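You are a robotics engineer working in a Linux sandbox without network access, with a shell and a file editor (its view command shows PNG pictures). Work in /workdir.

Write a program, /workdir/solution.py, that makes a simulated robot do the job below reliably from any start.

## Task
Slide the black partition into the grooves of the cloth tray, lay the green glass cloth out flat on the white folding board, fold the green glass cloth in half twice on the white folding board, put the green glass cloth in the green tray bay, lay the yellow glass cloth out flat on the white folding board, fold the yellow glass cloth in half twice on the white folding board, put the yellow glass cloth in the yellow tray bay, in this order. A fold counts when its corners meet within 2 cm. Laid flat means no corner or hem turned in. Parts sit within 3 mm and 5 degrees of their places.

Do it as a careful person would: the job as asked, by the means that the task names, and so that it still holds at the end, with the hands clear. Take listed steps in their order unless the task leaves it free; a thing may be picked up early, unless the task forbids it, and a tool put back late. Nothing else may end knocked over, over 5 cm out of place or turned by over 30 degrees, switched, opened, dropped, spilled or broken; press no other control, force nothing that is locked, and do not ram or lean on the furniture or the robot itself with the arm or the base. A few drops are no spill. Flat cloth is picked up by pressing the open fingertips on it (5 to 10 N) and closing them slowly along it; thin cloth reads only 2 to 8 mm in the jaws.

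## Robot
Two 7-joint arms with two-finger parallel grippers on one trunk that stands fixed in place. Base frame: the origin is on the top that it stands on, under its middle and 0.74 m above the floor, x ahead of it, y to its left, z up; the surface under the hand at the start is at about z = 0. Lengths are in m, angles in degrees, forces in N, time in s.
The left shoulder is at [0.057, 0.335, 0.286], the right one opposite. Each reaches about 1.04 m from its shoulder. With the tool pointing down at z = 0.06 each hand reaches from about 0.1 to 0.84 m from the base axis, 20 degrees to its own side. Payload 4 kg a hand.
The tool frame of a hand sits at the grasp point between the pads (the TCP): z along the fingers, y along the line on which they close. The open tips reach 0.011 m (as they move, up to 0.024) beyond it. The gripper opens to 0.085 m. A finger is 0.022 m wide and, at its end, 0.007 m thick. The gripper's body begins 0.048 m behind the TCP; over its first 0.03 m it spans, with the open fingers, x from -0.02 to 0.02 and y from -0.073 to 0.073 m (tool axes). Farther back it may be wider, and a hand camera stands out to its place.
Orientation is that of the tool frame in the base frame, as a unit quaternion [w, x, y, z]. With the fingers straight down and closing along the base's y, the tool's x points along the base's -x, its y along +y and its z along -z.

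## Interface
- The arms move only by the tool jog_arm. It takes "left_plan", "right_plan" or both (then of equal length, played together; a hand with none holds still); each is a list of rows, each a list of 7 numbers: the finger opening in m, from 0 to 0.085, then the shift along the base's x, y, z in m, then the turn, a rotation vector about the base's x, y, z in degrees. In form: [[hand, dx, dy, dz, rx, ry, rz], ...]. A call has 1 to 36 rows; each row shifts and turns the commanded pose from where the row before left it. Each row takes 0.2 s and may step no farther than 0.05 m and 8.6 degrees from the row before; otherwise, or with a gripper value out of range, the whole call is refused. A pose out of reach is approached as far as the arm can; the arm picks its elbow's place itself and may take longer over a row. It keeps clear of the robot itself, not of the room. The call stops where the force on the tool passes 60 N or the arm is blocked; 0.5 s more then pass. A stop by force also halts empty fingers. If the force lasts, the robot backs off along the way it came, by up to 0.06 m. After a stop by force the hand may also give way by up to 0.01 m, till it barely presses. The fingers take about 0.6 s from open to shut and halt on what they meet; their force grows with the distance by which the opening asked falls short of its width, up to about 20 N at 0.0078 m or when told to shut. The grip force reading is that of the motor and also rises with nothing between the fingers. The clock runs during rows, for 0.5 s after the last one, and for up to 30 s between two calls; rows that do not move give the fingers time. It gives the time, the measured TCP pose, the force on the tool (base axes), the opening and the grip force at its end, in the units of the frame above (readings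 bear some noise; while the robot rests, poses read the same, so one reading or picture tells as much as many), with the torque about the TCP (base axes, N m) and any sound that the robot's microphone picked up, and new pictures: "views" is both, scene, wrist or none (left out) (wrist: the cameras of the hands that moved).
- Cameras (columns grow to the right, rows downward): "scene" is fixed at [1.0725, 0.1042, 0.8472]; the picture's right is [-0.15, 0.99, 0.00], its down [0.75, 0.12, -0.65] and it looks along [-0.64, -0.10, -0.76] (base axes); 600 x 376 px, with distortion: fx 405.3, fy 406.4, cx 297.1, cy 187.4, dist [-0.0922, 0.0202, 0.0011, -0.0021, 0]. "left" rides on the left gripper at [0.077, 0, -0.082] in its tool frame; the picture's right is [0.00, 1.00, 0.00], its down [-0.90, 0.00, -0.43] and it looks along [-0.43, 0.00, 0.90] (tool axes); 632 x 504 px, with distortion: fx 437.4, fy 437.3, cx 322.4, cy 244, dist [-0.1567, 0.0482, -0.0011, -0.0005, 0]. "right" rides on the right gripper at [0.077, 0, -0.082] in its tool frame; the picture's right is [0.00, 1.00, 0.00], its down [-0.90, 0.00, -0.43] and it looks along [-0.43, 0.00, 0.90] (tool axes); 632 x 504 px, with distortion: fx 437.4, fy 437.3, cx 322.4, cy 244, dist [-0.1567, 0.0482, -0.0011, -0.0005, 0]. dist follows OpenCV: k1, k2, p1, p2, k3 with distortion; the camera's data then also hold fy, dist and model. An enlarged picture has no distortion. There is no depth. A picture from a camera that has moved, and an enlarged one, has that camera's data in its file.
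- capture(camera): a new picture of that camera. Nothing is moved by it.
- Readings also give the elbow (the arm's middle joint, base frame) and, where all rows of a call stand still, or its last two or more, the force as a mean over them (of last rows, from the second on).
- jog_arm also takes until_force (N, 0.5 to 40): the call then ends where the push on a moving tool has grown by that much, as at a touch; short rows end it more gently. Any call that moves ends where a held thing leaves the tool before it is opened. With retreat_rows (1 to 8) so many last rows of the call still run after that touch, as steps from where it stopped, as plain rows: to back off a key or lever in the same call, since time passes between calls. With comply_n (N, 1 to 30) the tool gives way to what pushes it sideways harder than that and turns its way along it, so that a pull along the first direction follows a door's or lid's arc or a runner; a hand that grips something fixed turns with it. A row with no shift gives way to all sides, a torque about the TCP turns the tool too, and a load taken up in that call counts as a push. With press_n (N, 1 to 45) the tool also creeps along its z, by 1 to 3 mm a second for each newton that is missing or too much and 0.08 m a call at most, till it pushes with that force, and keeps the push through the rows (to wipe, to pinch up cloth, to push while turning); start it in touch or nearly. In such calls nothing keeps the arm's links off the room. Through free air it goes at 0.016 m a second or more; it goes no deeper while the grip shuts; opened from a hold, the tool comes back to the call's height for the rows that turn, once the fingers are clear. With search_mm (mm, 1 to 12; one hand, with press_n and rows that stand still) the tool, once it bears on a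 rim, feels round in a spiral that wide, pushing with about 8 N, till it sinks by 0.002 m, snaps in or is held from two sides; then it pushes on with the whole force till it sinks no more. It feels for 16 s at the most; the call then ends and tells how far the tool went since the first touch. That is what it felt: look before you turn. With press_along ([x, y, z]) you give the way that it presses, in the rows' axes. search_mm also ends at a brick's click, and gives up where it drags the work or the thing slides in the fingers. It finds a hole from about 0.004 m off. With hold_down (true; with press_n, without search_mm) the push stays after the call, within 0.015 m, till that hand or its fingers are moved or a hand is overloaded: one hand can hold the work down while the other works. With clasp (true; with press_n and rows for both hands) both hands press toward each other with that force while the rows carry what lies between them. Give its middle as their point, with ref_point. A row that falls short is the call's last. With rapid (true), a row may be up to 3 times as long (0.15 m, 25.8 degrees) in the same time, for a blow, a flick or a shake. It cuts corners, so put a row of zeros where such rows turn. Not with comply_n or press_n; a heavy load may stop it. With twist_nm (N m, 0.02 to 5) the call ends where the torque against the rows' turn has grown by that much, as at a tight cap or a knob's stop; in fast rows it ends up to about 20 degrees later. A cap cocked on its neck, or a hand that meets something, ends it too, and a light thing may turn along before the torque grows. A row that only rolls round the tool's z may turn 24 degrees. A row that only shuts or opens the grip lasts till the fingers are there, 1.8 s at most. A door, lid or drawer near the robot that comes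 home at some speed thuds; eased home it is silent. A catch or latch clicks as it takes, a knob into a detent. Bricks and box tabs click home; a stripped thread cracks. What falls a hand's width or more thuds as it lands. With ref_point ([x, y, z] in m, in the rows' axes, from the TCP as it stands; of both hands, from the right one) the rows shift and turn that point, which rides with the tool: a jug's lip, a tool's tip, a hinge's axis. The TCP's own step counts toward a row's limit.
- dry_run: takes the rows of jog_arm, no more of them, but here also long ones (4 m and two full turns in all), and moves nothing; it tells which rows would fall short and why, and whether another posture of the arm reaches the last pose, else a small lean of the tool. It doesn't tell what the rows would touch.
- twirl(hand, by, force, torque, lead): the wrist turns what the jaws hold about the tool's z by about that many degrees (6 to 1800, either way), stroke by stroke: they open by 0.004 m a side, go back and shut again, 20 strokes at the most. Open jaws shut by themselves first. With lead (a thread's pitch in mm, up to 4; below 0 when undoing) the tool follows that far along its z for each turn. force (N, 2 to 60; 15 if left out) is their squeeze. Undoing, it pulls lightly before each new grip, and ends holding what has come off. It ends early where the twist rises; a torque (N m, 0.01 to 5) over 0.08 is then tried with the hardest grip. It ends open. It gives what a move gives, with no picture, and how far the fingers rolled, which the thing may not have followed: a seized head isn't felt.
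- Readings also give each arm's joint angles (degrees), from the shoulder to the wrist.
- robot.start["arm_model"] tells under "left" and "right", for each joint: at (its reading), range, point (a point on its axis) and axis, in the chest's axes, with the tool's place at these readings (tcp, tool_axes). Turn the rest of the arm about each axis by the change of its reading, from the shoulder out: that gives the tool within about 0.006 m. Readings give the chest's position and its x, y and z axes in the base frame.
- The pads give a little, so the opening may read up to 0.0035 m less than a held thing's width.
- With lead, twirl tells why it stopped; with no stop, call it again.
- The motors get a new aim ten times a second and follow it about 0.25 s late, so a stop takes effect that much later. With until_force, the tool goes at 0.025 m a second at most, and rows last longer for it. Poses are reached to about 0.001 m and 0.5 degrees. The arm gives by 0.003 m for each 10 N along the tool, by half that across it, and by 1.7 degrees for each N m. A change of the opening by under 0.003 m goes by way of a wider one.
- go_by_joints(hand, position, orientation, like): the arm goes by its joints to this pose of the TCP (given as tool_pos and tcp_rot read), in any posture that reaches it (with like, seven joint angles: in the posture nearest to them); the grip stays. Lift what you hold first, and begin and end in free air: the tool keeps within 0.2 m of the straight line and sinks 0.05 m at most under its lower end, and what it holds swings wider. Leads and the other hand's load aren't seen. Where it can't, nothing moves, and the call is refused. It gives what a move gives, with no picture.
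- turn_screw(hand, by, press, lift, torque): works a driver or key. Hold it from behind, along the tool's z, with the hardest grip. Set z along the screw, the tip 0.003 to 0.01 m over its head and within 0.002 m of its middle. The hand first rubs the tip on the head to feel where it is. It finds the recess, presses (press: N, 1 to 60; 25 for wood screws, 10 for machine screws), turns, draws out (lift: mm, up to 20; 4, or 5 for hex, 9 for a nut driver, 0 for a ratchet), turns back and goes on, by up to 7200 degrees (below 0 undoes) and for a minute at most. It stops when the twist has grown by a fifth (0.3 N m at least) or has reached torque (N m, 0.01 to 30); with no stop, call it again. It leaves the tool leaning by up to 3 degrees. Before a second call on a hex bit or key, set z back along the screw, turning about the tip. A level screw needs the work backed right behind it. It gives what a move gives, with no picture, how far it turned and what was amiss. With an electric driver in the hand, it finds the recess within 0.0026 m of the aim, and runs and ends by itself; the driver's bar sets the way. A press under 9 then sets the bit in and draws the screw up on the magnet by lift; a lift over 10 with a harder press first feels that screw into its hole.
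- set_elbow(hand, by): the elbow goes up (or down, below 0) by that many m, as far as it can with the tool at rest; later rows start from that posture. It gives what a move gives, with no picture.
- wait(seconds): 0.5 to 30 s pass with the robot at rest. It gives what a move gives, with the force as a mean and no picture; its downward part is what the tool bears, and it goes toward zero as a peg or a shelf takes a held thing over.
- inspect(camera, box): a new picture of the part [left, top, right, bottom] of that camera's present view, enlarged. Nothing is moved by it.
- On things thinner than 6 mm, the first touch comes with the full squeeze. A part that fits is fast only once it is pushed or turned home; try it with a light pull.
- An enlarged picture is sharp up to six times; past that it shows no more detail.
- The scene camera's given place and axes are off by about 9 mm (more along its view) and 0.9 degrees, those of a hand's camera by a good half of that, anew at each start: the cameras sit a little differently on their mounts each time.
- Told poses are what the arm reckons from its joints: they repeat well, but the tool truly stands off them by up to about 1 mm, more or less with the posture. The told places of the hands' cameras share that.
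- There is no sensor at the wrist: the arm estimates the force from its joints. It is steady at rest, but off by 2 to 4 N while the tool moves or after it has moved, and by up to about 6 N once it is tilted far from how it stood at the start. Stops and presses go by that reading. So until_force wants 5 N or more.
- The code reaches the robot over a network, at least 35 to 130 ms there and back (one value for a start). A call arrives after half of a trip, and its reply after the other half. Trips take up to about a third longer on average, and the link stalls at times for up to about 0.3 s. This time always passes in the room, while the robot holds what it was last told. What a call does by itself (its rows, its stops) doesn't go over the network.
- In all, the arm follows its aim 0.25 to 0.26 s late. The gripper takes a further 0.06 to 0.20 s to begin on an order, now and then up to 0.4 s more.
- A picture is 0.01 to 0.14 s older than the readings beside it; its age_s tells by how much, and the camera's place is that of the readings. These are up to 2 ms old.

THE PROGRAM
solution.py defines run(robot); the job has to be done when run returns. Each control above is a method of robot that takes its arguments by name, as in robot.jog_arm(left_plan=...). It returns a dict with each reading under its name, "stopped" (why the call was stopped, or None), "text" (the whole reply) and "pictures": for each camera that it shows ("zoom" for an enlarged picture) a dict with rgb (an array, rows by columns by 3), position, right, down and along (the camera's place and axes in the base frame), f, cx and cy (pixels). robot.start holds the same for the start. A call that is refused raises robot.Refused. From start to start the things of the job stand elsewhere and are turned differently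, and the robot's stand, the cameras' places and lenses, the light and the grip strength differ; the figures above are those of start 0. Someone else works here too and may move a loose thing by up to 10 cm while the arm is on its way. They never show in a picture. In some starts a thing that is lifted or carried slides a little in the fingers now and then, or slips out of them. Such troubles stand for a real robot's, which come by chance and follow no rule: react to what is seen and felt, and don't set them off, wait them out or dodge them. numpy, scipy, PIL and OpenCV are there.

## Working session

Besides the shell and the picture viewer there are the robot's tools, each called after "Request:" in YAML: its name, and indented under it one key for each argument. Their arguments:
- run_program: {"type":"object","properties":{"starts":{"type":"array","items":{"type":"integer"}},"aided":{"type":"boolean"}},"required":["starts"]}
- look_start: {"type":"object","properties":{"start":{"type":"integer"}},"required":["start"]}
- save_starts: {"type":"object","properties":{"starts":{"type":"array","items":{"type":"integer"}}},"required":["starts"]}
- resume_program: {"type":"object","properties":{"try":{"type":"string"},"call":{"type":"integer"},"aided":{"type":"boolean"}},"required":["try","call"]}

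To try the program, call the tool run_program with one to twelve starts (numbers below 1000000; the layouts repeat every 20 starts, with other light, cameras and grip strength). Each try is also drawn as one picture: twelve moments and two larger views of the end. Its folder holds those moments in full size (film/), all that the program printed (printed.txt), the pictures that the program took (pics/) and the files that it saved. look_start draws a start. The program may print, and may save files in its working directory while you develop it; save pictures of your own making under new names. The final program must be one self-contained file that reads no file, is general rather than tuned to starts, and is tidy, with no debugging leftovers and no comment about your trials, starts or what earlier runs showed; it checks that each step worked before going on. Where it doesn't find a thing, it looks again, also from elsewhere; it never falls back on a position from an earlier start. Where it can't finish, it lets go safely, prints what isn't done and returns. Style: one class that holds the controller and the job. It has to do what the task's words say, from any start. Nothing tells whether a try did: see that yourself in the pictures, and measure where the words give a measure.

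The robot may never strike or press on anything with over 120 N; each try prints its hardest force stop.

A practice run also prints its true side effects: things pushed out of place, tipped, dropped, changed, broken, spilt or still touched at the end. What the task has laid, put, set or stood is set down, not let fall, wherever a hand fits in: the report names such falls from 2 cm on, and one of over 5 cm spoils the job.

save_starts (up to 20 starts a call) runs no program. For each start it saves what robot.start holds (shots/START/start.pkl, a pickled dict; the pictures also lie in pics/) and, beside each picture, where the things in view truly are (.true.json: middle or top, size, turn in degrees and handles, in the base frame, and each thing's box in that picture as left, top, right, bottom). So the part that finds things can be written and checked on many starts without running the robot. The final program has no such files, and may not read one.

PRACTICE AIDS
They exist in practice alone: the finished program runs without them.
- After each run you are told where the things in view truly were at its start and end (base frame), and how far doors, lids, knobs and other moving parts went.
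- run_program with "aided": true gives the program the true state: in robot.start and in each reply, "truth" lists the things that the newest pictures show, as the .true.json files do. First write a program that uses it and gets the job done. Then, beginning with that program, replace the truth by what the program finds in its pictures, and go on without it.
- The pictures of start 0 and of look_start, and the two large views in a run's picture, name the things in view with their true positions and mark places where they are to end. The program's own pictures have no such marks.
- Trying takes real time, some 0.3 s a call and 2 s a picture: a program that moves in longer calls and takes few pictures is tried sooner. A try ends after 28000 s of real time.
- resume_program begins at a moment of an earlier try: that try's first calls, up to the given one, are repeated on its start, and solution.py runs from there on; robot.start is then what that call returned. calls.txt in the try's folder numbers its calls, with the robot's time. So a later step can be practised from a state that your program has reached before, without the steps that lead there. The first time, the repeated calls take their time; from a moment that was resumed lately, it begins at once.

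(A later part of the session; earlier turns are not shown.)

```bash
cd /workdir/dev; cat p3_part.py p4_clothsee.py
```

```text
    # ---------------------------------------------------------------- the partition

    @classmethod
    def plate_edges(cls, pic, centre, turn):
        """The partition's outline as this picture shows it; turn gives its axes (thickness, length, height)."""
        normal, along, up = turn.as_matrix().T
        facing = np.sign((pic["position"] - centre) @ normal) * normal * PARTITION[0] / 2
        edges = []
        for out, reach, run in ((up, 2, along), (-up, 2, along), (along, 1, up), (-along, 1, up)):
            middle = centre + out * PARTITION[reach] / 2
            middle = middle - facing * np.sign((pic["position"] - middle) @ out)
            half = run * PARTITION[3 - reach] / 2
            edges.append((middle - half, middle + half, out, "black"))
        return edges

    def fit_plate(self, pictures, frame, z, standing):
        """The partition near this frame and height: its frame, how far it is tilted from lying flat, and how well it fits."""
        def model(x):
            turn = Rotation.from_euler("yxz", [x[4], x[5], x[2]], degrees=True)
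            return [(pic, self.plate_edges(pic, x[[0, 1, 3]], turn)) for pic in pictures]

        spread = np.array([0.03, 0.03, 10, *((1e-5, 1e-3, 1e-3) if standing else (0.01, 20, 5))])
        x, share = self.fit(model, [*frame, z, 0 if standing else 90, 0], spread, (0.02, 0.008, 0.003))
        return SimpleNamespace(frame=x[:3], tilt=np.hypot(x[4] - 90, x[5]), standing=standing, share=share)

    def face_views(self, frame):
        """Two pictures of the partition's face."""
        yaw = min(self.yaws("left", frame[2]), key=lambda y: abs(y - 170))
        return [self.view("left", self.at(frame, 0, y), 0.26, yaw, slant) for y, slant in ((0.03, 28), (-0.03, 20))]

    def measure_plate(self, guess):
        """The partition, standing or lying, if closer views show it near this frame."""
        views, plates = self.face_views(guess), []
        for z, standing in ((PARTITION[2] / 2 + min(self.walls_round(guess), TRAY_FLOOR), True), (0.008, False)):
            near = [frame for pic in views for frame in self.dark_patches(pic, z) if np.linalg.norm(frame[:2] - guess[:2]) < 0.06]
            plates.append(self.fit_plate(views, (near + [guess])[0], z, standing))
        best = max(plates, key=lambda plate: plate.share + 0.1 * plate.standing)
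        return best if best.share > (0.6 if best.standing else 0.85) or self.in_grooves(best) else None

    def find_partition(self):
        """Looks for the partition at the board's near edge, then all over the table."""
        def finder(pic):
            return next(filter(None, map(self.measure_plate, self.dark_patches(pic, PARTITION[2] / 3)[:2])), None)

        return finder(self.view("left", self.at(self.board, -BOARD[0] / 2, 0), 0.38, 180, 17)) or self.search(finder, "partition")

    def still_stands(self, pic, frame):
        """Whether the picture shows the partition's top edge where it was measured."""
        across = np.linspace(-0.004, 0.004, 17)
        strip = [[self.at(frame, x, y, PARTITION[2]) for x in across] for y in np.linspace(-0.05, 0.05, 60)]
        profile = np.median(cv2.remap(pic["rgb"].astype(np.float32), self.project(pic, strip), None, cv2.INTER_LINEAR), axis=0)
        return np.abs(profile[3:] - profile[:-3]).sum(1).max() > 14

    def walls_round(self, frame):
        """The height of the tray's walls if this place lies within them."""
        return TRAY[2] if np.all(np.abs(self.within(self.tray, frame)) < np.array(TRAY[:2]) / 2) else 0.0

    def close_on_plate(self, centre):
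        """Shuts the left hand on the partition's top edge and notes how it sits in the tool frame."""
        self.set_grip(["left"], 0.0, 4)
        tool = self.where("left")
        self.load["left"] = SimpleNamespace(cloth=False, centre=self.attitude(tool).inv().apply(centre - tool[:3]) * [1, 0, 1],
                                            turn=FINGERS_DOWN.inv() * Rotation.from_euler("z", -90, degrees=True))
        return self.holds("left")

    def take_standing(self, frame):
        """Draws the standing partition up out of its stand."""
        yaw = min(self.yaws("left", frame[2] + 90), key=lambda y: abs(y - 90))
        self.grip["left"] = 0.05
        return (self.travel({"left": self.pose(self.at(frame, 0.03, 0, 0.12), yaw)}, rest=2)
                and self.still_stands(self.picture("left"), frame)
                and self.move({"left": [self.pose(self.at(frame, 0, 0, 0.092), yaw)]}, rest=1)
                and self.move({"left": [self.pose(self.at(frame, 0, 0, 0.053), yaw)]}, until_force=8)
                and self.close_on_plate(self.at(frame, 0, 0, PARTITION[2] / 2))
                and self.lift(["left"], 0.032 + self.walls_round(frame), step=0.012))

    def take_lying(self, plate):
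        """Picks the lying partition up by its long edges and hands it to the left hand; a tilted one is first laid flat."""
        yaw = min(self.yaws("right", plate.frame[2] + 90), key=lambda y: abs(y + 90))
        place, self.grip["right"] = plate.frame[:2] - 0.06 * self.way(yaw), 0.074
        above, down = (self.by_tips("right", np.append(place, z), yaw, way=self.way(yaw)) for z in (0.04 + self.walls_round(plate.frame), -0.005))
        if not self.travel({"right": above}):
            return False
        self.move({"right": [down]}, step=0.005, until_force=6)
        self.lift(["right"], 0.0035 - GIVE * min(self.force("right")[2], 0))
        self.set_grip(["right"], 0.0, 3)
        self.load["right"] = SimpleNamespace(cloth=False)
        if not (0.04 < self.now["right_opening"] < 0.064 and self.lift(["right"], 0.025 + self.walls_round(plate.frame), step=0.012)):
            return False
        if plate.tilt > 8 or self.now["right_opening"] < 0.055:
            self.move({"right": [self.pose(self.at(self.board, 0, 0.06, self.where("right")[2]), self.board[2] - 90)]}, step=0.03)
            return False
        centre, sideways = self.at(self.board, 0, 0, 0.065), self.way(self.board[2] + 90)
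        giving, taking = self.pose(centre, self.board[2], 45 * sideways), self.pose(centre, self.board[2] + 180, -45 * sideways)
        giving[:3] -= self.attitude(giving).apply([-0.06, 0, self.tip_length(PARTITION[2]) - PARTITION[0] / 2])
        self.grip["left"] = 0.04
        if not (self.move({"right": [giving]}, step=0.03) and self.travel({"left": self.backed(taking, 0.075)})
                and self.holds("right") and self.move({"left": [self.backed(taking, 0.023)]}, until_force=10)
                and self.close_on_plate(centre)):
            return False
        self.set_grip(["right"], OPEN)
        self.load["right"] = None
        self.move({"right": [self.backed(giving, 0.06)]}, step=0.02)
        self.park()
        return self.move({"left": [self.pose(centre + 0.025 * UP, self.board[2] + 180)]}, step=0.02)

    def backed(self, pose, by):
        """This pose, drawn back along the fingers."""
        return pose - np.append(by * self.attitude(pose).apply(UP), np.zeros(3))

    def check_hold(self):
        """Shows the held partition to the right camera and notes how it sits in the fingers now."""
        hold = self.load["left"]
        if not self.move({"left": [self.pose(self.at(self.board, 0.0, 0.03, 0.095), self.board[2] + 90)]}, step=0.035):
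            return False
        tool, attitude = self.where("left"), self.attitude(self.where("left"))
        centre, turn = tool[:3] + attitude.apply(hold.centre), attitude * hold.turn
        self.grip["right"] = OPEN
        watch = self.pose((0, 0, 0), self.board[2] - 5, 28 * self.way(self.board[2]))
        watch[:3] = self.at(self.board, -0.26, 0.0, 0.25) - self.attitude(watch).apply(CAMERA)
        self.travel({"right": watch}, rest=2)
        pic = self.picture("right")
        self.park()

        def slid(x):
            along, up = turn.apply([0, 1, 0]), attitude.apply(-UP)
            return centre + x[0] * along + x[1] * up, turn * Rotation.from_euler("x", x[2], degrees=True)

        x, share = self.fit(lambda x: [(pic, self.plate_edges(pic, *slid(x)))], np.zeros(3),
                            np.array([0.02, 0.02, 15]), (0.02, 0.008, 0.003))
        if share > 0.4 and (np.hypot(*x[:2]) > 0.002 or abs(x[2]) > 1):
            hold.centre, hold.turn = attitude.inv().apply(slid(x)[0] - tool[:3]), attitude.inv() * slid(x)[1]
        return self.holds("left")

    def over_grooves(self, bottom, shift=0.0):
        """The pose of the left hand that holds the partition in line with the grooves, its lower edge at this height."""
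        frame, hold = np.array([*self.tray[:2], self.wrap(self.tray[2], 180)]), self.load["left"]
        attitude = Rotation.from_euler("z", frame[2], degrees=True) * hold.turn.inv()
        return self.as_pose(self.at(frame, 0, shift, bottom + PARTITION[2] / 2) - attitude.apply(hold.centre), attitude, 90)

    def slide_in(self, shift):
        """Lowers the held partition into the grooves; tells whether it went home."""
        self.follow_tray()
        self.lift(["left"], 0.02)
        if not self.move({"left": [self.over_grooves(TRAY[2] + 0.015)]}, step=0.035, rest=2):
            return False
        tray = self.fit_tray(self.picture("left"), self.tray)
        if tray is None or not self.holds("left"):
            return False
        if np.linalg.norm(tray[:2] - self.tray[:2]) > 0.0015 or abs(tray[2] - self.tray[2]) > 0.6:
            self.tray = tray
        self.move({"left": [self.over_grooves(TRAY[2] + 0.004, shift)]}, step=0.02, rest=1)
        self.move({"left": [self.over_grooves(TRAY_FLOOR - 0.003, shift)]}, step=0.005, until_force=10)
        short = self.where("left")[2] - self.over_grooves(TRAY_FLOOR)[2]
        if short > 0.008 and self.holds("left"):
            self.lift(["left"], TRAY[2] + 0.02 - short, step=0.015)
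        return short <= 0.008

    def in_grooves(self, plate):
        return (plate.standing and plate.share > 0.3 and np.linalg.norm(plate.frame[:2] - self.tray[:2]) < 0.004
                and abs(self.wrap(plate.frame[2] - self.tray[2], 180)) < 3)

    def sits_in_grooves(self):
        return self.in_grooves(self.fit_plate(self.face_views(self.tray), self.tray, TRAY_FLOOR + PARTITION[2] / 2, True))

    def fit_partition(self):
        """One go at bringing the partition from wherever it is into the grooves; tells whether it is seen sitting there."""
        plate = self.find_partition()
        if self.in_grooves(plate):
            return True
        if plate.standing and not self.walls_round(plate.frame):
            self.stand = plate.frame
        if not (self.take_standing(plate.frame) if plate.standing else self.take_lying(plate)):
            return False
        for shift in (0.0, 0.0015, -0.0015, 0.0):
            if not self.check_hold():
                break
            if self.slide_in(shift):
                self.let_go(["left"], 0.03)
                if self.sits_in_grooves():
                    return True
                self.park()
                self.follow_tray()
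                return self.sits_in_grooves()
        return False

    def set_plate_down(self, hand):
        """Lowers the partition, if this hand still has it, onto the board and lets go."""
        if self.holds(hand):
            here = self.where(hand)
            self.move({hand: [self.pose(self.at(self.board, 0, 0.03, max(here[2], 0.06)), here[3])]}, step=0.03)
            self.lift([hand], -self.where(hand)[2], step=0.005, until_force=6)
            self.lift([hand], 0.001)
        self.let_go([hand], min(self.now[hand + "_opening"] + 0.025, OPEN))

    # ---------------------------------------------------------------- seeing a cloth

    def surface(self, xy):
        """Height of the board or the table at this place."""
        return BOARD[2] if np.all(np.abs(self.within(self.board, xy)) < np.array(BOARD[:2]) / 2) else 0.0

    @staticmethod
    def filled(polygon, box, cell, shape):
        """The cells of a map that this polygon covers."""
        return cv2.fillPoly(np.zeros(shape, np.uint8), [np.int32(np.round((np.array(polygon) - [box[0], box[2]])[:, ::-1] / cell))], 1) > 0

    def cloth_map(self, pic, colour, box, z, cell):
        """Maps of where the picture shows this cloth, and of where it could show it; the tray is left out."""
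        image, shown = self.top_view(pic, box, z, cell)
        shown &= ~self.filled(self.rectangle(self.tray, TRAY), box, cell, shown.shape)
        return self.coloured(image, colour) & shown, shown

    def outline(self, pic, colour, z=BOARD[2] + 0.0015):
        """The cloth's outline, counterclockwise with a point every millimetre; None where it is not seen."""
        cell = 0.001
        mask = self.cloth_map(pic, colour, TABLE, z, cell)[0].astype(np.uint8)
        mask = cv2.morphologyEx(mask, cv2.MORPH_OPEN, cv2.getStructuringElement(cv2.MORPH_CROSS, (3, 3)))
        contour = max(cv2.findContours(mask, cv2.RETR_EXTERNAL, cv2.CHAIN_APPROX_NONE)[0], key=cv2.contourArea, default=None)
        if contour is None or cv2.contourArea(contour) * cell ** 2 < 0.003:
            return None
        ring = gaussian_filter1d(contour[:, 0, ::-1] * cell + [TABLE[0], TABLE[2]], 1.0, axis=0, mode="wrap")
        ring = ring if cv2.contourArea(ring.astype(np.float32), True) > 0 else ring[::-1]
        ring = np.vstack([ring, ring[:1]])
        run = np.append(0, np.cumsum(np.linalg.norm(np.diff(ring, axis=0), axis=1)))
        return np.stack([np.interp(np.arange(0, run[-1], 0.001), run, c) for c in ring.T], 1)

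    @staticmethod
    def cross(a, b):
        return a[..., 0] * b[..., 1] - a[..., 1] * b[..., 0]

    @classmethod
    def straight_run(cls, points, slack):
        """How many of these points keep near a straight line."""
        for count in range(12, len(points), 3):
            if np.abs(cls.cross(points[:count] - points[0], cls.unit(points[count] - points[0]))).max() > slack + 0.02 * count / 1000:
                return count - 3
        return len(points)

    @classmethod
    def corners(cls, ring):
        """The outline's corners: tip, the way in, both legs (ways and straight lengths), angle and bluntness."""
        ahead, behind = np.roll(ring, -12, 0) - ring, np.roll(ring, 12, 0) - ring
        angles = np.degrees(np.arctan2(cls.cross(ahead, behind), np.sum(ahead * behind, 1))) % 360
        found = []
        for k in np.flatnonzero((angles < 140) & (angles == minimum_filter1d(angles, 21, mode="wrap"))):
            sides = [ring[(k + sense * np.arange(3, min(320, len(ring) // 2))) % len(ring)] for sense in (1, -1)]
            lengths = np.array([cls.straight_run(side, 0.0015) for side in sides])
            ends = [side[:min(length, 30)] for side, length in zip(sides, lengths)]
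            legs = np.array([cls.unit(end[len(end) // 2:].mean(0) - end[:len(end) // 2].mean(0)) for end in ends])
            if cls.cross(*legs) < 0.2:
                continue
            tip = ends[0].mean(0) + legs[0] * cls.cross(ends[1].mean(0) - ends[0].mean(0), legs[1]) / cls.cross(*legs)
            found.append(SimpleNamespace(tip=tip, inward=cls.unit(legs.sum(0)), legs=legs, lengths=(lengths + 3) / 1000, index=k,
                                         angle=np.degrees(np.arccos(legs[0] @ legs[1])), blunt=np.linalg.norm(ring - tip, axis=1).min()))
        for corner in found:
            corner.merit = (np.exp(-((corner.angle - 88) / 20) ** 2) * np.exp(-(max(corner.blunt - 0.002, 0) / 0.002) ** 2)
                            * np.sqrt(min(corner.lengths.min(), 0.06) / 0.06))
        return sorted(found, key=lambda corner: -corner.merit)

    @classmethod
    def quad(cls, ring):
        """For a four-sided outline: where its sides meet (counterclockwise), and how far the cloth falls short of each place."""
        box = cv2.boxPoints(cv2.minAreaRect(ring.astype(np.float32)))
        tips = []
        for k in np.sort([np.linalg.norm(ring - corner, axis=1).argmin() for corner in box]):
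            sides = [ring[(k + sense * np.arange(18, 60)) % len(ring)] for sense in (1, -1)]
            legs = [cls.unit(side[21:].mean(0) - side[:21].mean(0)) for side in sides]
            tips.append(sides[0].mean(0) + legs[0] * cls.cross(sides[1].mean(0) - sides[0].mean(0), legs[1]) / max(cls.cross(*legs), 0.5))
        return np.array(tips), np.array([np.linalg.norm(ring - tip, axis=1).min() for tip in tips])

    @staticmethod
    def cover(ring):
        """The share of a whole cloth's area that lies within this outline."""
        return cv2.contourArea(ring.astype(np.float32)) / CLOTH ** 2

    def in_view(self, pic, points, margin=0.006):
        """Which of these places the picture shows together with their surroundings."""
        around = np.asarray(points)[:, None] + margin * np.array([[1, 0], [0, 1], [-1, 0], [0, -1]])
        return self.unhidden(pic, self.project(pic, np.concatenate([around, np.full_like(around[..., :1], BOARD[2])], -1))).all(1)

    def relief(self, pic, corner):
        """How unevenly the cloth is lit just inside a corner; a single flat layer is lit evenly."""
        steps = np.arange(0.005, 0.05, 0.002)
        patch = corner.tip + steps[:, None, None] * corner.legs[0] + steps[:, None] * corner.legs[1]
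        green = self.sample(pic, patch, BOARD[2] + 0.0015)[..., 1]
        return cv2.GaussianBlur(np.log(green + 5), (0, 0), 1.2).std()

    def sample(self, pic, places, z):
        """The picture's colours at a grid of level places."""
        pixels = self.project(pic, np.concatenate([places, np.full_like(places[..., :1], z)], -1))
        return cv2.remap(pic["rgb"], pixels, None, cv2.INTER_LINEAR).astype(np.float32)

    def sight(self, pic, colour, centre):
        """What a picture shows of the cloth near this place: its outline, its corners, and whether that is all of it."""
        ring = self.outline(pic, colour, self.surface(centre) + 0.0015)
        if ring is None:
            return None
        corners = [c for c in self.corners(ring) if self.in_view(pic, [c.tip], 0.012)[0]]
        for corner in corners:
            corner.relief = self.relief(pic, corner)
        return SimpleNamespace(colour=colour, ring=ring, centre=(ring.min(0) + ring.max(0)) / 2, cover=self.cover(ring),
                               corners=corners, whole=self.in_view(pic, ring).all())

    def find_cloth(self, colour):
        """Looks at the whole cloth with a hand's camera."""
        ring, seen = self.outline(self.picture("scene"), colour), None
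        for _ in range(4):
            if ring is None:
                ring = self.search(lambda pic: self.outline(pic, colour), colour + " cloth")
            near = (ring.min(0) + ring.max(0)) / 2
            if seen is None and np.abs(self.within(self.board, near)).max() < 0.1:
                near = self.board[:2]
            on_board = self.within(self.board, near)[1] > -BOARD[1] / 2
            hand, height, slant = ("left", 0.5, 21) if on_board else ("right", 0.38, 17)
            seen = self.sight(self.view(hand, near, height, SIDE[hand] * 5, slant), colour, near)
            if seen and seen.whole:
                break
            ring = seen.ring if seen else None
        if seen is None:
            raise RuntimeError("the %s cloth was not found" % colour)
        return seen

    def overlook(self, colour):
        """Looks at the cloth on the board with the scene camera, while a hand may be holding it."""
        self.park()
        return self.sight(self.close_up(self.board, (0.42, 0.46)), colour, self.board[:2]) or SimpleNamespace(corners=[])

    def agreement(self, hand, place, seen):
        """The share of the surroundings of this place that the hand's camera shows as they were seen before."""
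        box = (place[0] - 0.06, place[0] + 0.06, place[1] - 0.06, place[1] + 0.06)
        mask, shown = self.cloth_map(self.picture(hand), seen.colour, box, self.surface(place) + 0.0015, 0.002)
        expected = self.filled(seen.ring, box, 0.002, mask.shape) & shown
        return (mask & expected).sum() / max((mask | expected).sum(), 1)

    def lopsidedness(self, hand, colour, inward):
        """By how much the cloth reaches farther to one side of the ridge that this hand holds than to the other."""
        tips, pic = self.tips(hand)[:2], self.picture(hand)
        out = np.arange(-0.15, 0.1505, 0.001)
        lines = tips + np.linspace(0.012, 0.028, 9)[:, None, None] * inward + out[:, None] * self.way(self.heading(inward) + 90)
        on_cloth = out[self.coloured(self.sample(pic, lines, BOARD[2] + 0.002), colour).mean(0) > 0.5]
        return abs(on_cloth.min() + on_cloth.max()) if len(on_cloth) else CLOTH
```

```bash
cd /workdir/dev; cat p5_clothmove.py p6_flat.py
```

```text
    # ---------------------------------------------------------------- handling a cloth

    def spot(self, hand, place, way, stay=True, then=0.0):
        """A place at which a hand closes along this way, with a yaw that leaves room for a turn by so much.

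        With stay, the finger to which the way points stays where it lands and the other comes to it."""
        options = self.wrap(self.heading(way) - 90, 180) + 180 * np.arange(-2, 3)
        yaw = min(options, key=lambda option: max(abs(SIDE[hand] * y - 145) for y in (option, option + then)))
        return SimpleNamespace(place=place, yaw=yaw, stay=self.unit(way) * stay)

    def lean_at(self, hand, spot):
        """How far the hand has to lean to reach this spot with both fingertips."""
        return np.hypot(*self.by_tips(hand, np.append(spot.place, 0.005), spot.yaw, way=self.way(spot.yaw))[4:])

    def has_room(self, hand, spot, opening=BITE):
        """Whether the hand reaches this spot and its fingers, so far open, come down clear of the tray and the stand."""
        span = spot.place + np.linspace(-1, 1, 7)[:, None] * (opening / 2 + 0.015) * self.way(spot.yaw + 90)
        gaps = [(np.abs(self.within(frame, span)) - np.array(size[:2]) / 2).max(1).min()
                for frame, size in ((self.tray, TRAY), (self.stand, STAND)) if frame is not None]
        return self.lean_at(hand, spot) < 28 and min(gaps) > 0.016 and spot.place[0] > 0.17 and SIDE[hand] * spot.place[1] > -0.22

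    def splay(self, places):
        """For hands at these places, the leans that keep their wrists and cameras apart."""
        middle = np.mean(list(places.values()), 0)
        return {h: self.unit(middle - place) * np.clip(320 * (0.1 - np.linalg.norm(middle - place)), 0, 16) for h, place in places.items()}

    def touching(self, spots):
        """The poses in which the fingertips nearly touch at these spots."""
        leans = self.splay({h: spot.place for h, spot in spots.items()})
        if len(spots) == 2 and spots["left"].place[1] - spots["right"].place[1] < 0.1:
            near = min(spots, key=lambda h: spots[h].place[0])
            way = self.way(spots[near].yaw)
            leans[near] = max(np.linalg.norm(leans[near]), 12) * way * np.sign(way @ (spots[near].place - self.shoulder[near][:2]))
        return {h: self.by_tips(h, np.append(spot.place, self.surface(spot.place) + 0.004), spot.yaw, leans[h], self.way(spot.yaw))
                for h, spot in spots.items()}

    def land(self, spots, opening, seen):
        """Brings the fingertips down to their spots, unless the cloth turns out not to lie as it was seen."""
        self.grip.update({h: opening for h in spots})
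        down = self.touching(spots)
        return (self.travel({h: pose + [0, 0, 0.055, 0, 0, 0] for h, pose in down.items()}, height=0.1, rest=2)
                and all(self.agreement(h, spot.place, seen) > 0.5 for h, spot in spots.items())
                and (self.move({h: [pose] for h, pose in down.items()}, step=0.025) or not self.now["stopped"]))

    def press(self, drifts, openings, force=6.0, turn=0.0):
        """Presses the fingertips down, then takes the jaws through these openings while each hand drifts and turns so far."""
        rows = len(openings)
        self.jog({h: [[self.grip[h]] + [0] * 6] * 4 + [[width, *np.divide(drift, rows), 0, 0, 0, turn / rows] for width in openings]
                  for h, drift in drifts.items()}, press_n=force)
        for h in drifts:
            self.grip[h], self.pressed[h] = openings[-1], force

    def pinch(self, spots, seen, opening=BITE):
        """Pinches cloth up: gathers it to a ridge while pressing, eases off, and shuts on the ridge."""
        if not (all(self.has_room(h, spot, opening) for h, spot in spots.items()) and self.land(spots, opening, seen)):
            return False
        gathered = 0.016
        self.press({h: spot.stay * (opening - gathered) / 2 for h, spot in spots.items()}, [(opening + gathered) / 2, gathered])
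        self.lift(spots, 0.0016)
        self.set_grip(spots, 0.0, 1)
        for h, spot in spots.items():
            self.load[h] = SimpleNamespace(cloth=True, opening=opening, stay=spot.stay @ self.way(spot.yaw + 90))
        self.lift(spots, 0.02, step=0.01)
        return all(self.now[h + "_opening"] > 0.00155 for h in spots)

    def inward(self, hand):
        """The way from a pinching hand to the finger that stayed; nothing if both moved."""
        return self.load[hand].stay * self.way(self.where(hand)[3] + 90)

    def put_down(self, hands=HANDS):
        """Sets pinched cloth down and opens the fingers while they press, which draws the ridge flat again.

        The fingers come down slanting inward, so that the loose tip is wiped outward and not under."""
        hands = [h for h in hands if self.load[h]]
        if not hands:
            return
        if max(self.tips(h)[2] for h in hands) > 0.06:
            if not any(self.holds(h) for h in hands):
                return self.let_go(hands, 0.03)
            self.carry([self.together(hands, self.at(self.board, -0.05, 0), 0.035)], step=0.025)
        inward = {h: self.inward(h) for h in hands}
        spots = {h: SimpleNamespace(place=self.tips(h)[:2] + self.sweep * inward[h], yaw=self.where(h)[3]) for h in hands}
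        self.move({h: [pose] for h, pose in self.touching(spots).items()}, step=0.012)
        opening = max(self.load[h].opening for h in hands) + 0.004
        self.press({h: -inward[h] * (opening / 2 + self.sweep + self.overdraw) for h in hands}, np.linspace(0, opening, 5)[1:])
        self.load.update({h: None for h in hands})
        self.lift(hands, 0.06)

    def together(self, hands, middle, z, turn=0.0, tilt=(0.0, 0.0), wider=0.0):
        """Poses that take the hands as one: the middle of their fingertips to this place, turned about it and tilted."""
        centre = np.mean([self.tips(h)[:2] for h in hands], 0)
        arms = {h: self.tips(h)[:2] - centre for h in hands}
        places = {h: middle + self.way(self.heading(arm) + turn) * (np.linalg.norm(arm) + wider / 2) for h, arm in arms.items()}
        leans = self.splay(places)
        return {h: self.by_tips(h, np.append(places[h], z), self.where(h)[3] + turn, leans[h] + tilt) for h in hands}

    def carry(self, stations, **options):
        """Takes the hands through these stations; tells whether they still hold the cloth."""
        self.move({h: [station[h] for station in stations] for h in stations[0]}, **options)
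        return all(self.holds(h) for h in stations[0])

    def hang(self, hands, place, z, turn=0.0):
        """Lifts the cloth off and brings it over this place."""
        start = np.mean([self.tips(h)[:2] for h in hands], 0)
        return self.carry([self.together(hands, start + (place - start) * gone, z * high, turn * gone)
                           for gone, high in ((0.1, 0.5), (0.3, 0.9), (0.65, 1), (1, 1))], step=0.035, rest=1)

    def drape(self, hands, end, z, tilt=0.0):
        """Trails the hanging cloth down until the fingertips are at this place and height."""
        start = np.mean([self.tips(h) for h in hands], 0)
        back = self.unit(start[:2] - end)
        return self.carry([self.together(hands, start[:2] + (end - start[:2]) * gone, z + (start[2] - z) * high, 0, back * tilt * gone)
                           for gone, high in ((0.27, 0.8), (0.55, 0.54), (0.82, 0.23), (1, 0))], step=0.025)

    def draw_over_edge(self, hands, length, end, z, tilt=0.0):
        """Lets the end of the hanging cloth down past the table's far edge and draws the cloth back over it.

        The edge wipes the trailing corners straight. The fingertips end at this (x, y) of the board."""
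        if self.edge is None:
            return self.drape(hands, self.at(self.board, *end), z, tilt)
        start = self.within(self.board, np.mean([self.tips(h) for h in hands], 0))
        beyond = self.edge + 0.025 + 0.12 * length
        path = [(beyond, length + 0.03), (beyond, 0.6 * length), (self.edge - 0.25 * length, 0.4 * length),
                (self.edge - 0.7 * length, max(0.22 * length, z)), (end[0], z)]
        return self.carry([self.together(hands, self.at(self.board, x, np.interp(x, (end[0], beyond), (end[1], start[1]))), height,
                                         tilt=tilt * self.way(self.board[2])) for x, height in path], step=0.028)

    # ---------------------------------------------------------------- laying a cloth flat

    def corner_spot(self, hand, corner, then=0.0):
        """A pinch along a corner's diagonal, with both fingers on the cloth; a little askew where the hand then reaches better."""
        ways = {skew: self.way(self.heading(corner.inward) + skew) for skew in (0, 10, -10, 20, -20)}
        spots = {skew: self.spot(hand, corner.tip + 0.018 * corner.inward + BITE / 2 * way, way, then=then) for skew, way in ways.items()}
        return spots[min(spots, key=lambda skew: max(self.lean_at(hand, spots[skew]), 12) + 0.5 * abs(skew))]

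    def hem_spot(self, hand, seen, corner, leg, along, inset=0.012, **options):
        """A pinch along one of a corner's hems, so far from its tip."""
        ends = seen.ring[(corner.index + (1, -1)[leg] * (int(1000 * along) + np.array([-20, 20]))) % len(seen.ring)]
        way = self.unit(ends[1] - ends[0])
        return self.spot(hand, ends.mean(0) + inset * self.way(self.heading(way) + (90, -90)[leg]), way, **options)

    @staticmethod
    def lies_free(corner):
        """Whether a corner is a square one with long, straight hems, as a single layer has them."""
        return corner.merit > 0.4 and corner.lengths.min() > 0.08

    def grasp_spot(self, hand, seen, corner):
        """A corner that lies free is taken along its diagonal, any other by its longer hem."""
        then = self.wrap(self.board[2] - self.heading(corner.inward))
        if self.lies_free(corner) or corner.lengths.max() < 0.045:
            return self.corner_spot(hand, corner, then)
        return self.hem_spot(hand, seen, corner, int(corner.lengths.argmax()), 0.043, then=then)

    def trail(self, hand):
        """Hangs the cloth from one hand and draws it out across the board, toward the robot."""
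        side, yaw = SIDE[hand], self.where(hand)[3]
        goals = yaw + self.wrap(self.board[2] - self.heading(self.inward(hand))) + 360 * np.arange(-1, 2)
        goal = side * np.clip(min(side * goals, key=lambda y: abs(y - 180)), 60, 270)
        return (self.hang([hand], self.at(self.board, 0.12, -0.045 - side * 0.03), 0.36, goal - yaw)
                and self.draw_over_edge([hand], 0.33, (-0.145, -0.03 + side * 0.07), 0.032))

    def hang_across(self, x, y, z, span=0.0):
        """Hangs the cloth from both hands, side by side and at least this far apart, over this place of the board."""
        apart, top = (self.tips("left") - self.tips("right"))[:2], self.at(self.board, x, y)
        held = self.hang(HANDS, top, z, self.wrap(self.board[2] + 90 - self.heading(apart)))
        if held and span > np.linalg.norm(apart) + 0.002:
            held = self.carry([self.together(HANDS, top, z, wider=min(span - np.linalg.norm(apart), 0.06))], step=0.005, until_force=6)
        return held

    def lay_by_corners(self, sense):
        """Lays the cloth, held at two neighbouring corners, on the middle of the board; sense is the way it is drawn along x."""
        if sense < 0 and self.hang_across(0.1, 0, 0.26, 0.18):
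            self.draw_over_edge(HANDS, 0.23, (-0.078, 0), 0.032)
        if sense > 0 and self.hang_across(-0.2, 0, 0.26, 0.18):
            self.drape(HANDS, self.at(self.board, 0.09, 0), 0.032)
        self.put_down()

    def hem_odds(self, seen, a, b):
        """How likely it is that these corners of the outline are the two ends of one of the cloth's hems."""
        hem = b.tip - a.tip
        if not (0.215 < np.linalg.norm(hem) < 0.3 and min(a.legs[0] @ self.unit(hem), -b.legs[1] @ self.unit(hem)) > 0.88):
            return 0.0
        along = (b.index - a.index) % len(seen.ring) / 1000
        return 1 / (1 + np.exp(47 * abs(along - CLOTH) + 13 * (a.relief + b.relief) - 0.8 * np.log(a.merit * b.merit) - 4.3))

    def lay_by_pair(self, seen, skip):
        """Takes the two best neighbouring corners and lays the cloth out by them; tells whether there were any."""
        options = []
        for a, b in itertools.permutations([c for c in seen.corners if c.merit > 0.1], 2):
            odds = self.hem_odds(seen, a, b)
            for sense, ends in ((-1, (a, b)), (1, (b, a))):
                turn = self.wrap(self.board[2] + sense * 90 - self.heading(b.tip - a.tip))
                if odds > np.interp(seen.cover, (0.42, 0.56, 0.75), (1, 0.3, 0.02)) and abs(turn) < 110:
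                    spots = {h: self.corner_spot(h, c, turn) for h, c in zip(HANDS, ends)}
                    if all(self.has_room(h, spot) for h, spot in spots.items()):
                        options.append((odds - abs(turn) / 900 - 0.1 * (sense > 0), sense, spots))
        if not options:
            return False
        options.sort(key=lambda option: -option[0])
        _, sense, spots = options[skip % min(len(options), 3)]
        if self.pinch(spots, seen):
            self.lay_by_corners(sense)
        self.put_down()
        return True

    def can_join(self, holder, spot):
        """Whether the other hand can pinch at this spot without the arms crossing."""
        ahead, aside = self.within((*self.tips(holder)[:2], self.board[2]), spot.place)
        return self.has_room(OTHER[holder], spot) and SIDE[holder] * aside < 0.3 * abs(ahead)

    def lay_with_neighbour(self, holder, seen, single):
        """Lays the cloth out by the held corner and by a free one whose hem runs to it; tells whether there was one.

        Unless that corner is known to be a single layer, it is taken by this hem, clear of what may lie on it."""
        free = OTHER[holder]
        for corner in seen.corners:
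            back = self.tips(holder)[:2] - corner.tip
            leg = int(np.argmax(corner.legs @ back))
            likely = corner.merit > 0.2 if single else corner.merit > 0.55 and corner.lengths.min() > 0.055
            if likely and 0.16 < np.linalg.norm(back) < 0.265 and corner.legs[leg] @ self.unit(back) > 0.88:
                then = self.wrap(self.board[2] + SIDE[holder] * 90 - self.heading(back))
                spot = self.corner_spot(free, corner, then) if single else self.hem_spot(free, seen, corner, leg, 0.043, then=then)
                if self.can_join(holder, spot):
                    if self.pinch({free: spot}, seen):
                        self.lay_by_corners(-1)
                    return True
        return False

    def open_out(self, holder, seen, tail, least):
        """Takes a hem near the trailing corner as well and doubles the cloth askew, which lays a neighbour of the held corner bare.

        Tells whether a hem of at least this length lay free for that."""
        free, side, back = OTHER[holder], SIDE[holder], self.tips(holder)[:2] - tail.tip
        for leg in np.argsort(-side * tail.legs @ self.way(self.board[2] + 90)):
            spot = self.hem_spot(free, seen, tail, leg, np.clip(tail.lengths[leg] - 0.035, 0.07, 0.1), stay=False, then=-side * 90)
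            if (np.linalg.norm(back) > 0.265 and tail.merit > 0.3 and tail.lengths[leg] > least
                    and tail.legs[leg] @ self.unit(back) < 0.89 and self.can_join(holder, spot)):
                if (self.pinch({free: spot}, seen) and self.hang_across(-0.15, side * 0.015, 0.26)
                        and self.drape(HANDS, self.at(self.board, 0.125, side * 0.015), 0.032)):
                    self.put_down([free])
                    self.lay_with_neighbour(holder, self.overlook(seen.colour), True)
                return True
        return False

    def first_grasp(self, seen, skip):
        """A hand and a spot at which to take the cloth up: by a corner, or else by its edge."""
        hands = HANDS if self.within(self.board, seen.centre)[1] > 0.03 else HANDS[::-1]
        options = [[(h, self.grasp_spot(h, seen, corner)) for h in hands] for corner in seen.corners]
        for point in sorted(seen.ring[::40], key=lambda p: np.linalg.norm(p - self.board[:2])):
            inward = self.unit(seen.centre - point)
            options.append([(h, self.spot(h, point + 0.044 * inward, inward)) for h in hands])
        options = [fit[0] for fit in ([grasp for grasp in option if self.has_room(*grasp)] for option in options) if fit]
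        if not options:
            raise RuntimeError("the %s cloth lies out of reach" % seen.colour)
        return options[skip % len(options)]

    def unfurl(self, seen, skip):
        """Trails the cloth by one corner after another until the other hand finds a hem by which to open it out."""
        hand, spot = self.first_grasp(seen, skip)
        for least in (0.1, 0.085, 0.05):
            if not (self.pinch({hand: spot}, seen) and self.trail(hand)):
                break
            held, seen = self.tips(hand)[:2], self.overlook(seen.colour)
            if not seen.corners:
                break
            tail = max(seen.corners, key=lambda c: (c.merit + 0.05) * np.exp(np.linalg.norm(c.tip - held) / 0.03))
            if self.lay_with_neighbour(hand, seen, False) or self.open_out(hand, seen, tail, least):
                break
            self.put_down()
            if self.has_room(OTHER[hand], self.grasp_spot(OTHER[hand], seen, tail)):
                hand = OTHER[hand]
            spot = self.grasp_spot(hand, seen, tail)
        self.put_down()

    def square(self, seen):
        """The quad's corners (far right, far left, near left, near right), how far each is blunted, and the sides."""
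        tips, short = self.quad(seen.ring)
        first = int(np.argmax(self.within(self.board, tips) @ [1, -1]))
        tips, short = np.roll(tips, -first, 0), np.roll(short, -first)
        return tips, short, np.linalg.norm(np.roll(tips, -1, 0) - tips, axis=1)

    def sharpness(self, seen):
        """The merits of the four corners of a cloth that lies nearly open; nothing for one that is turned in."""
        tips, short, _ = self.square(seen)
        return [max([c.merit for c in seen.corners if np.linalg.norm(c.tip - tip) < 0.014 and gap < 0.009], default=0.0)
                for tip, gap in zip(tips, short)]

    def drag(self, seen, sense):
        """Pulls the cloth a little way by its far or its near corners, which draws out wrinkles and sets it straight."""
        tips = self.square(seen)[0]
        x = sense * (0.112 + max(sense * self.within(self.board, tips.mean(0))[0] + 0.018, 0.0))
        spots = {h: SimpleNamespace(place=tips[k] + 0.035 * self.unit(tips.mean(0) - tips[k]), yaw=SIDE[h] * 90)
                 for h, k in zip(HANDS, (1, 0) if sense > 0 else (2, 3))}
        if all(self.has_room(h, spot, 0.0) for h, spot in spots.items()) and self.land(spots, 0.0, seen):
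            self.press({h: self.at(self.board, x, SIDE[h] * 0.1135) - spot.place for h, spot in spots.items()}, [0.0] * 8, 5)
            self.lift(HANDS, 0.04)

    def lay_flat(self, colour):
        """Works on the cloth until it lies flat on the board; gives what was seen of it last."""
        drags = unfurled = stuck = 0
        before = None
        for _ in range(16):
            seen = self.find_cloth(colour)
            tips, short, sides = self.square(seen)
            local = self.within(self.board, tips)
            unchanged = before is not None and abs(seen.cover - before.cover) < 0.04 and np.linalg.norm(seen.centre - before.centre) < 0.03
            stuck, before = stuck + 1 if unchanged and not drags else 0, seen
            if seen.cover > 0.82 and sides.min() > 0.2:
                clean = min(self.sharpness(seen)) > 0.2 and np.abs(local).max() < 0.17
                slack = max(CLOTH - sides.min(), (1 - seen.cover) * CLOTH)
                if clean and slack < (0.01 if drags < 2 else 0.015):
                    return seen
                if drags < 2 and short.max() < 0.011 and sides.min() > 0.235 and (slack > 0.01 or not drags):
                    far_slack = sides[2] - sides[0]
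                    self.drag(seen, np.sign(far_slack) if abs(far_slack) > 0.006 and not drags else -1 if local[:, 0].mean() > 0 else 1)
                    drags += 1
                    continue
            drags = 0
            if not self.lay_by_pair(seen, stuck // 2):
                self.unfurl(seen, unfurled // 2)
                unfurled += 1
        raise RuntimeError("the %s cloth could not be laid flat" % colour)
```

```bash
cd /workdir/dev; cat p7_fold.py p8_job.py; echo ------; cat r7.py; echo -----; cat r4.py
```

```text
    # ---------------------------------------------------------------- folding and storing

    def crease_end(self, seen, a, b, out, inset):
        """The place just inside the outline, in the middle between corners a and b; out is the way out of the cloth."""
        frame = np.array([*(a + b) / 2, self.heading(out)])
        local = self.within(frame, seen.ring)
        return self.at(frame, np.median(local[(np.abs(local[:, 1]) < 0.015) & (local[:, 0] > -0.05), 0]) - inset, 0)

    def fold(self, seen, ends, yaws, inset):
        """Lifts the cloth by both ends of a middle line, so that its halves hang together, and lays it down doubled.

        ends names for each hand the two corners between which it pinches."""
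        tips = self.square(seen)[0]
        line = self.unit(tips[ends["left"]].mean(0) - tips[ends["right"]].mean(0))
        spots = {h: SimpleNamespace(place=self.crease_end(seen, *tips[ends[h]], SIDE[h] * line, inset),
                                    yaw=self.heading(line) + yaws[h], stay=np.zeros(2)) for h in HANDS}
        if (self.pinch(spots, seen) and self.lift(HANDS, 0.025, rest=1)
                and max(self.lopsidedness(h, seen.colour, -SIDE[h] * line) for h in HANDS) < 0.014
                and self.hang_across(0.1, 0, 0.165) and self.draw_over_edge(HANDS, CLOTH / 2, (-0.05, 0), 0.012, self.fold_tilt)):
            self.let_go(HANDS, 0.026)
            return True
        self.put_down()
        return False

    def fold_once(self, seen):
        return self.fold(seen, {"left": [1, 2], "right": [0, 3]}, {"left": 0, "right": -180}, 0.011)

    def fold_twice(self, seen):
        return self.fold(seen, {"left": [0, 1], "right": [2, 3]}, {"left": 180, "right": -180}, 0.02)

    def bay(self, colour):
        """The tray's x at the middle of this colour's bay."""
        return BAY_OFFSET if colour == "green" else -BAY_OFFSET

    def turn_to_tray(self, seen):
        """Presses on the folded cloth and slides it in front of its bay, turning its spine from the robot to the tray."""
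        tips = self.square(seen)[0]
        spine = self.heading(tips[2] + tips[3] - tips[0] - tips[1])
        turn = self.wrap(self.board[2] + 90 - spine)
        x = np.clip(self.within(self.board, self.at(self.tray, self.bay(seen.colour), 0))[0], -0.085, 0.085)
        spot = self.spot("left", tips.mean(0), self.way(spine + 45), then=turn)
        if not self.land({"left": spot}, 0.08, seen):
            return False
        self.press({"left": self.at(self.board, x, 0.03) - spot.place}, [0.08] * 14, 5, turn)
        self.lift(["left"], 0.05)
        return True

    def slide_into_bay(self, seen):
        """Takes the folded cloth at its spine, which faces the tray, and draws it over the wall into its bay."""
        tips = self.square(seen)[0]
        inward = self.unit(tips[0] + tips[3] - tips[1] - tips[2])
        turn = self.wrap(self.wrap(self.tray[2], 180) - 90 - self.heading(inward))
        spot = self.spot("left", (tips[1] + tips[2]) / 2 + 0.008 * inward, inward)
        if not (self.pinch({"left": spot}, seen, 0.06) and self.now["left_opening"] > self.spine_grip):
            self.put_down()
            return False
        frame = np.array([*self.at(self.tray, self.bay(seen.colour), 0), self.wrap(self.tray[2], 180)])
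        path = ((-0.17, 0.045, 5), (-0.135, 0.06, 15), (-0.05, 0.058, 25), (0.02, 0.035, 25), (0.052, 0.016, 15))
        held = self.carry([self.together(["left"], self.at(frame, 0, y), z, turn, -tilt * self.way(frame[2] + 90))
                           for y, z, tilt in path], step=0.02)
        self.let_go(["left"], 0.03)
        return held

    def hang_into_bay(self, seen):
        """Takes the folded cloth where its four corners meet, so that they stay together, and lays it into its bay."""
        tips = self.square(seen)[0]
        inward = self.unit(tips[3] - tips[1])
        frame = np.array([*self.at(self.tray, self.bay(seen.colour), 0), self.wrap(self.tray[2], 180)])
        outward = self.unit(self.unit(frame[:2] - self.tray[:2]) + self.way(frame[2] + 90))
        turn = self.wrap(self.heading(-outward) - self.heading(inward))
        spot = self.spot("left", tips[1] + 0.052 * inward, inward, then=turn)
        if not (self.pinch({"left": spot}, seen, 0.06) and self.now["left_opening"] > self.spine_grip):
            return False
        start = frame[:2] - 0.085 * outward
        held = (self.hang(["left"], spot.place + 0.04 * inward, 0.2) and self.hang_over(start, turn)
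                and self.drape(["left"], frame[:2] + 0.043 * outward, 0.03))
        self.put_down()
        return held

    def hang_over(self, start, turn):
        return self.carry([self.together(["left"], start, z, turn) for z in (0.2, 0.14)], step=0.025, rest=1)
    # ---------------------------------------------------------------- the job

    sweep, overdraw, fold_tilt, spine_grip, hem_inset = 0.02, 0.003, 30, 0.0031, 0.012

    def free_hands(self):
        """Sets down whatever the hands hold."""
        for h in HANDS:
            if self.load[h] and not self.load[h].cloth:
                self.set_plate_down(h)
        self.put_down()

    def persist(self, step, tries, failure):
        """Repeats a step until it tells that it worked."""
        for _ in range(tries):
            worked = step()
            self.free_hands()
            if worked:
                return
        raise RuntimeError(failure)

    def extent(self, seen):
        """The sides, shorter first, of the smallest rectangle round the cloth."""
        return np.sort(cv2.minAreaRect(seen.ring.astype(np.float32))[1])

    def has_shape(self, seen, shares):
        """Whether the outline fills a rectangle with these shares of the cloth's side, as it does when the layers' corners meet."""
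        sides = self.extent(seen)
        return np.all(np.abs(sides - CLOTH * np.array(shares)) < 0.04) and seen.cover * CLOTH ** 2 > 0.75 * sides.prod()

    def fold_up(self, colour):
        """One go at laying the cloth out and folding it twice; tells whether it is seen to lie so."""
        if not self.fold_once(self.lay_flat(colour)):
            return False
        seen = self.find_cloth(colour)
        for _ in range(3):
            if not self.has_shape(seen, (0.5, 1)):
                break
            self.fold_twice(seen)
            seen = self.find_cloth(colour)
        self.folded = seen
        return self.has_shape(seen, (0.5, 0.5))

    def store(self, colour):
        """Puts the folded cloth into its bay."""
        self.persist(lambda: self.turn_to_tray(self.find_cloth(colour)), 3, "the folded %s cloth could not be turned" % colour)
        self.park()
        self.follow_tray()
        self.persist(lambda: self.slide_into_bay(self.find_cloth(colour)), 4, "the folded %s cloth could not be picked up" % colour)

    def do_cloth(self, colour):
        self.colour = colour
        self.persist(lambda: self.fold_up(colour), 4, "the %s cloth could not be folded" % colour)
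        self.store(colour)
------
class V(Dev):
    colour = 'yellow'
    def tips4(s, seen):
        tips = s.square(seen)[0]; out = []
        for k, t in enumerate(tips):
            way = s.unit(s.unit(t - tips[k - 1]) + s.unit(t - tips[(k + 1) % 4]))
            out.append(seen.ring[np.argmax(np.where(np.linalg.norm(seen.ring - t, axis=1) < 0.03, seen.ring @ way, -9))] + 0.0028 * way)
        return np.array(out)
    def fold(s, seen, frame, yaws, inset, bite, end, tilt):
        local = s.within(frame, seen.ring); on = local[np.abs(local[:, 1]) < 0.012, 0]
        spots = {h: SimpleNamespace(place=s.at(frame, np.median(on[SIDE[h] * (on - on.mean()) > 0]) - SIDE[h] * inset, 0), yaw=frame[2] + yaws[h], stay=np.zeros(2)) for h in HANDS}
        s.say('spots', *[np.round(1000 * s.within(s.board, spots[h].place), 1) for h in HANDS])
        if not s.pinch(spots, seen, bite): return
        s.lift(HANDS, 0.025, rest=1); s.probe('ridge', HANDS if bite > 0.053 else ())
        mid = np.mean([s.tips(h)[:2] for h in HANDS], 0)
        s.carry([s.together(HANDS, mid, 0.165)], step=0.025, rest=1); s.probe('up')
        apart = (s.tips('left') - s.tips('right'))[:2]
        s.carry([s.together(HANDS, s.at(s.board, 0.13, end[1]), 0.165, s.wrap(s.board[2] + 90 - s.heading(apart)))], step=0.035, rest=1); s.probe('turned')
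        s.draw_over_edge(HANDS, CLOTH / 2, end, 0.012, tilt); s.probe('laid')
        s.set_grip(HANDS, 0.016); s.load.update({h: None for h in HANDS})
        s.move({h: [s.in_reach(h, s.where(h) + [-0.03, 0, 0.0, 0, 0, 0]), s.in_reach(h, s.where(h) + [-0.035, 0, 0.06, 0, 0, 0])] for h in HANDS}, step=0.02)
    def fold_once(s, seen):
        t = s.tips4(seen); a, b = t[[1, 2]].mean(0), t[[0, 3]].mean(0)
        s.fold(seen, np.array([*(a + b) / 2, s.heading(a - b)]), {"left": 0, "right": -180}, 0.011, BITE, (0.015, 0), 30)
    def fold_twice(s, seen):
        t = s.tips4(seen)
        s.fold(seen, np.array([*(t[0] + t[1]) / 2, s.heading(t[1] - t[0]) - 90]), {"left": 180, "right": -180}, 0.013, 0.058, (0.02, -0.06), 40)
    def tug(s, seen, tips, ends, by):
        way = s.unit(tips[ends[0]] - tips[ends[1]])
        spots = {h: SimpleNamespace(place=tips[k] + 0.035 * s.unit(s.unit(tips[k - 1] - tips[k]) + s.unit(tips[(k + 1) % 4] - tips[k])), yaw=SIDE[h] * 90) for h, k in zip(HANDS, ends)}
        if s.land(spots, 0.0, seen):
            s.press({h: SIDE[h] * way * by / 2 for h in HANDS}, [0.0] * 4, 10); s.probe('tugged')
            s.lift(HANDS, 0.04)
    def iron(s, seen):
        t = s.tips4(seen); frame = np.array([*(t[0] + t[1]) / 2, s.heading(t[1] - t[0])]); local = s.within(frame, seen.ring)
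        y = np.median(local[(np.abs(local[:, 0]) < 0.1) & (local[:, 1] > 0.07), 1]) - 0.005
        spots = {'right': SimpleNamespace(place=s.at(frame, -0.118, y), yaw=-90), 'left': SimpleNamespace(place=s.at(frame, -0.062, y), yaw=90)}
        for h in HANDS: spots[h].yaw = SIDE[h] * 180
        s.land(spots, 0.0, seen)
        s.jog({'right': [[0] * 7] * 5}, press_n=14, hold_down=True); s.pressed['right'] = 14
        s.press({'left': s.at(frame, 0.135, y) - spots['left'].place}, [0.0] * 16, 6); s.probe('ironed'); s.lift(HANDS, 0.05)
    def stamp(s, seen):
        t = s.square(seen)[0]; way = s.unit(t[2] - t[3]); mid = (t[2] + t[3]) / 2 + 0.006 * s.unit(t.mean(0) - (t[2] + t[3]) / 2)
        spot = s.spot('left', mid, way, stay=False)
        for opening in (0.085, 0.025):
            s.land({'left': spot}, opening, seen); s.press({'left': np.zeros(2)}, [opening] * 2, 14); s.lift(['left'], 0.04)
def body(s):
    seen = s.find_cloth('yellow'); t = s.tips4(seen); d = lambda a, b: np.linalg.norm(t[a] - t[b])
    s.tug(seen, t, (1, 3) if d(1, 3) < d(2, 0) else (2, 0), abs(d(1, 3) - d(2, 0)) + 0.015)
    seen = s.find_cloth('yellow'); s.probe('flat'); s.fold_once(seen)
    seen = s.find_cloth('yellow'); s.probe('fold1'); s.iron(seen)
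    seen = s.find_cloth('yellow'); s.probe('strip'); s.fold_twice(seen)
    seen = s.find_cloth('yellow'); s.probe('fold2'); s.stamp(seen)
    seen = s.find_cloth('yellow'); s.probe('stamped'); s.say(s.thing('yellow glass')['top_z'])
def run(robot):
    s = resumed(robot, V); guarded(s, body)
-----
class V(Dev):
    colour = 'yellow'
    def tips4(s, seen):
        tips = s.square(seen)[0]; out = []
        for k, t in enumerate(tips):
            way = s.unit(s.unit(t - tips[k - 1]) + s.unit(t - tips[(k + 1) % 4]))
            out.append(seen.ring[np.argmax(np.where(np.linalg.norm(seen.ring - t, axis=1) < 0.03, seen.ring @ way, -9))] + 0.0028 * way)
        return np.array(out)
    def fold(s, seen, frame, yaws, inset, bite, end, tilt):
        local = s.within(frame, seen.ring); on = local[np.abs(local[:, 1]) < 0.012, 0]
        spots = {h: SimpleNamespace(place=s.at(frame, np.median(on[SIDE[h] * (on - on.mean()) > 0]) - SIDE[h] * inset, 0), yaw=frame[2] + yaws[h], stay=np.zeros(2)) for h in HANDS}
        s.say('spots', *[np.round(1000 * s.within(s.board, spots[h].place), 1) for h in HANDS])
        if not s.pinch(spots, seen, bite): return
        s.lift(HANDS, 0.025, rest=1); s.probe('ridge', HANDS)
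        mid = np.mean([s.tips(h)[:2] for h in HANDS], 0)
        s.carry([s.together(HANDS, mid, 0.165)], step=0.025, rest=1); s.probe('up')
        apart = (s.tips('left') - s.tips('right'))[:2]
        s.carry([s.together(HANDS, s.at(s.board, 0.13, end[1]), 0.165, s.wrap(s.board[2] + 90 - s.heading(apart)))], step=0.035, rest=1); s.probe('turned')
        s.draw_over_edge(HANDS, CLOTH / 2, end, 0.012, tilt); s.probe('laid')
        s.set_grip(HANDS, 0.016); s.load.update({h: None for h in HANDS})
        s.move({h: [s.in_reach(h, s.where(h) + [-0.03, 0, 0.0, 0, 0, 0]), s.in_reach(h, s.where(h) + [-0.035, 0, 0.06, 0, 0, 0])] for h in HANDS}, step=0.02)
    def fold_once(s, seen):
        t = s.tips4(seen); a, b = t[[1, 2]].mean(0), t[[0, 3]].mean(0)
        s.fold(seen, np.array([*(a + b) / 2, s.heading(a - b)]), {"left": 0, "right": -180}, 0.011, BITE, (0.015, 0), 30)
    def fold_twice(s, seen):
        t = s.tips4(seen)
        s.fold(seen, np.array([*(t[0] + t[1]) / 2, s.heading(t[1] - t[0]) - 90]), {"left": 180, "right": -180}, 0.013, 0.06, (0.03, -0.06), 40)
    def slide_into_bay(s, seen):
        tips = s.square(seen)[0]
        inward = s.unit(tips[0] + tips[3] - tips[1] - tips[2])
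        turn = s.wrap(s.wrap(s.tray[2], 180) - 90 - s.heading(inward))
        spot = s.spot("left", (tips[1] + tips[2]) / 2 + 0.008 * inward, inward)
        if not s.pinch({"left": spot}, seen, 0.06): return
        frame = np.array([*s.at(s.tray, s.bay(seen.colour), 0), s.wrap(s.tray[2], 180)])
        look = lambda name: (s.probe(name, ['left']), s.close_up((*s.at(frame, 0, -0.06), frame[2]), (0.25, 0.34)), s.tag('hung'))
        look('scooped')
        for y, z, tilt in ((-0.17, 0.045, 5), (-0.135, 0.06, 15), (-0.05, 0.058, 25), (0.02, 0.035, 25), (0.052, 0.016, 15)):
            s.carry([s.together(["left"], s.at(frame, 0, y), z, turn, -tilt * s.way(frame[2] + 90))], step=0.02); turn = 0
            if y > -0.1: look('y%.0f' % (1000 * y))
        s.let_go(["left"], 0.03); s.park(); look('bay')
def body(s):
    seen = s.find_cloth('yellow'); s.probe('flat'); s.fold_once(seen)
    seen = s.find_cloth('yellow'); s.probe('fold1'); s.fold_twice(seen)
    seen = s.find_cloth('yellow'); s.probe('fold2'); s.turn_to_tray(seen)
    seen = s.find_cloth('yellow'); s.probe('round'); s.slide_into_bay(seen)
def run(robot):
    s = resumed(robot, V); guarded(s, body)
```

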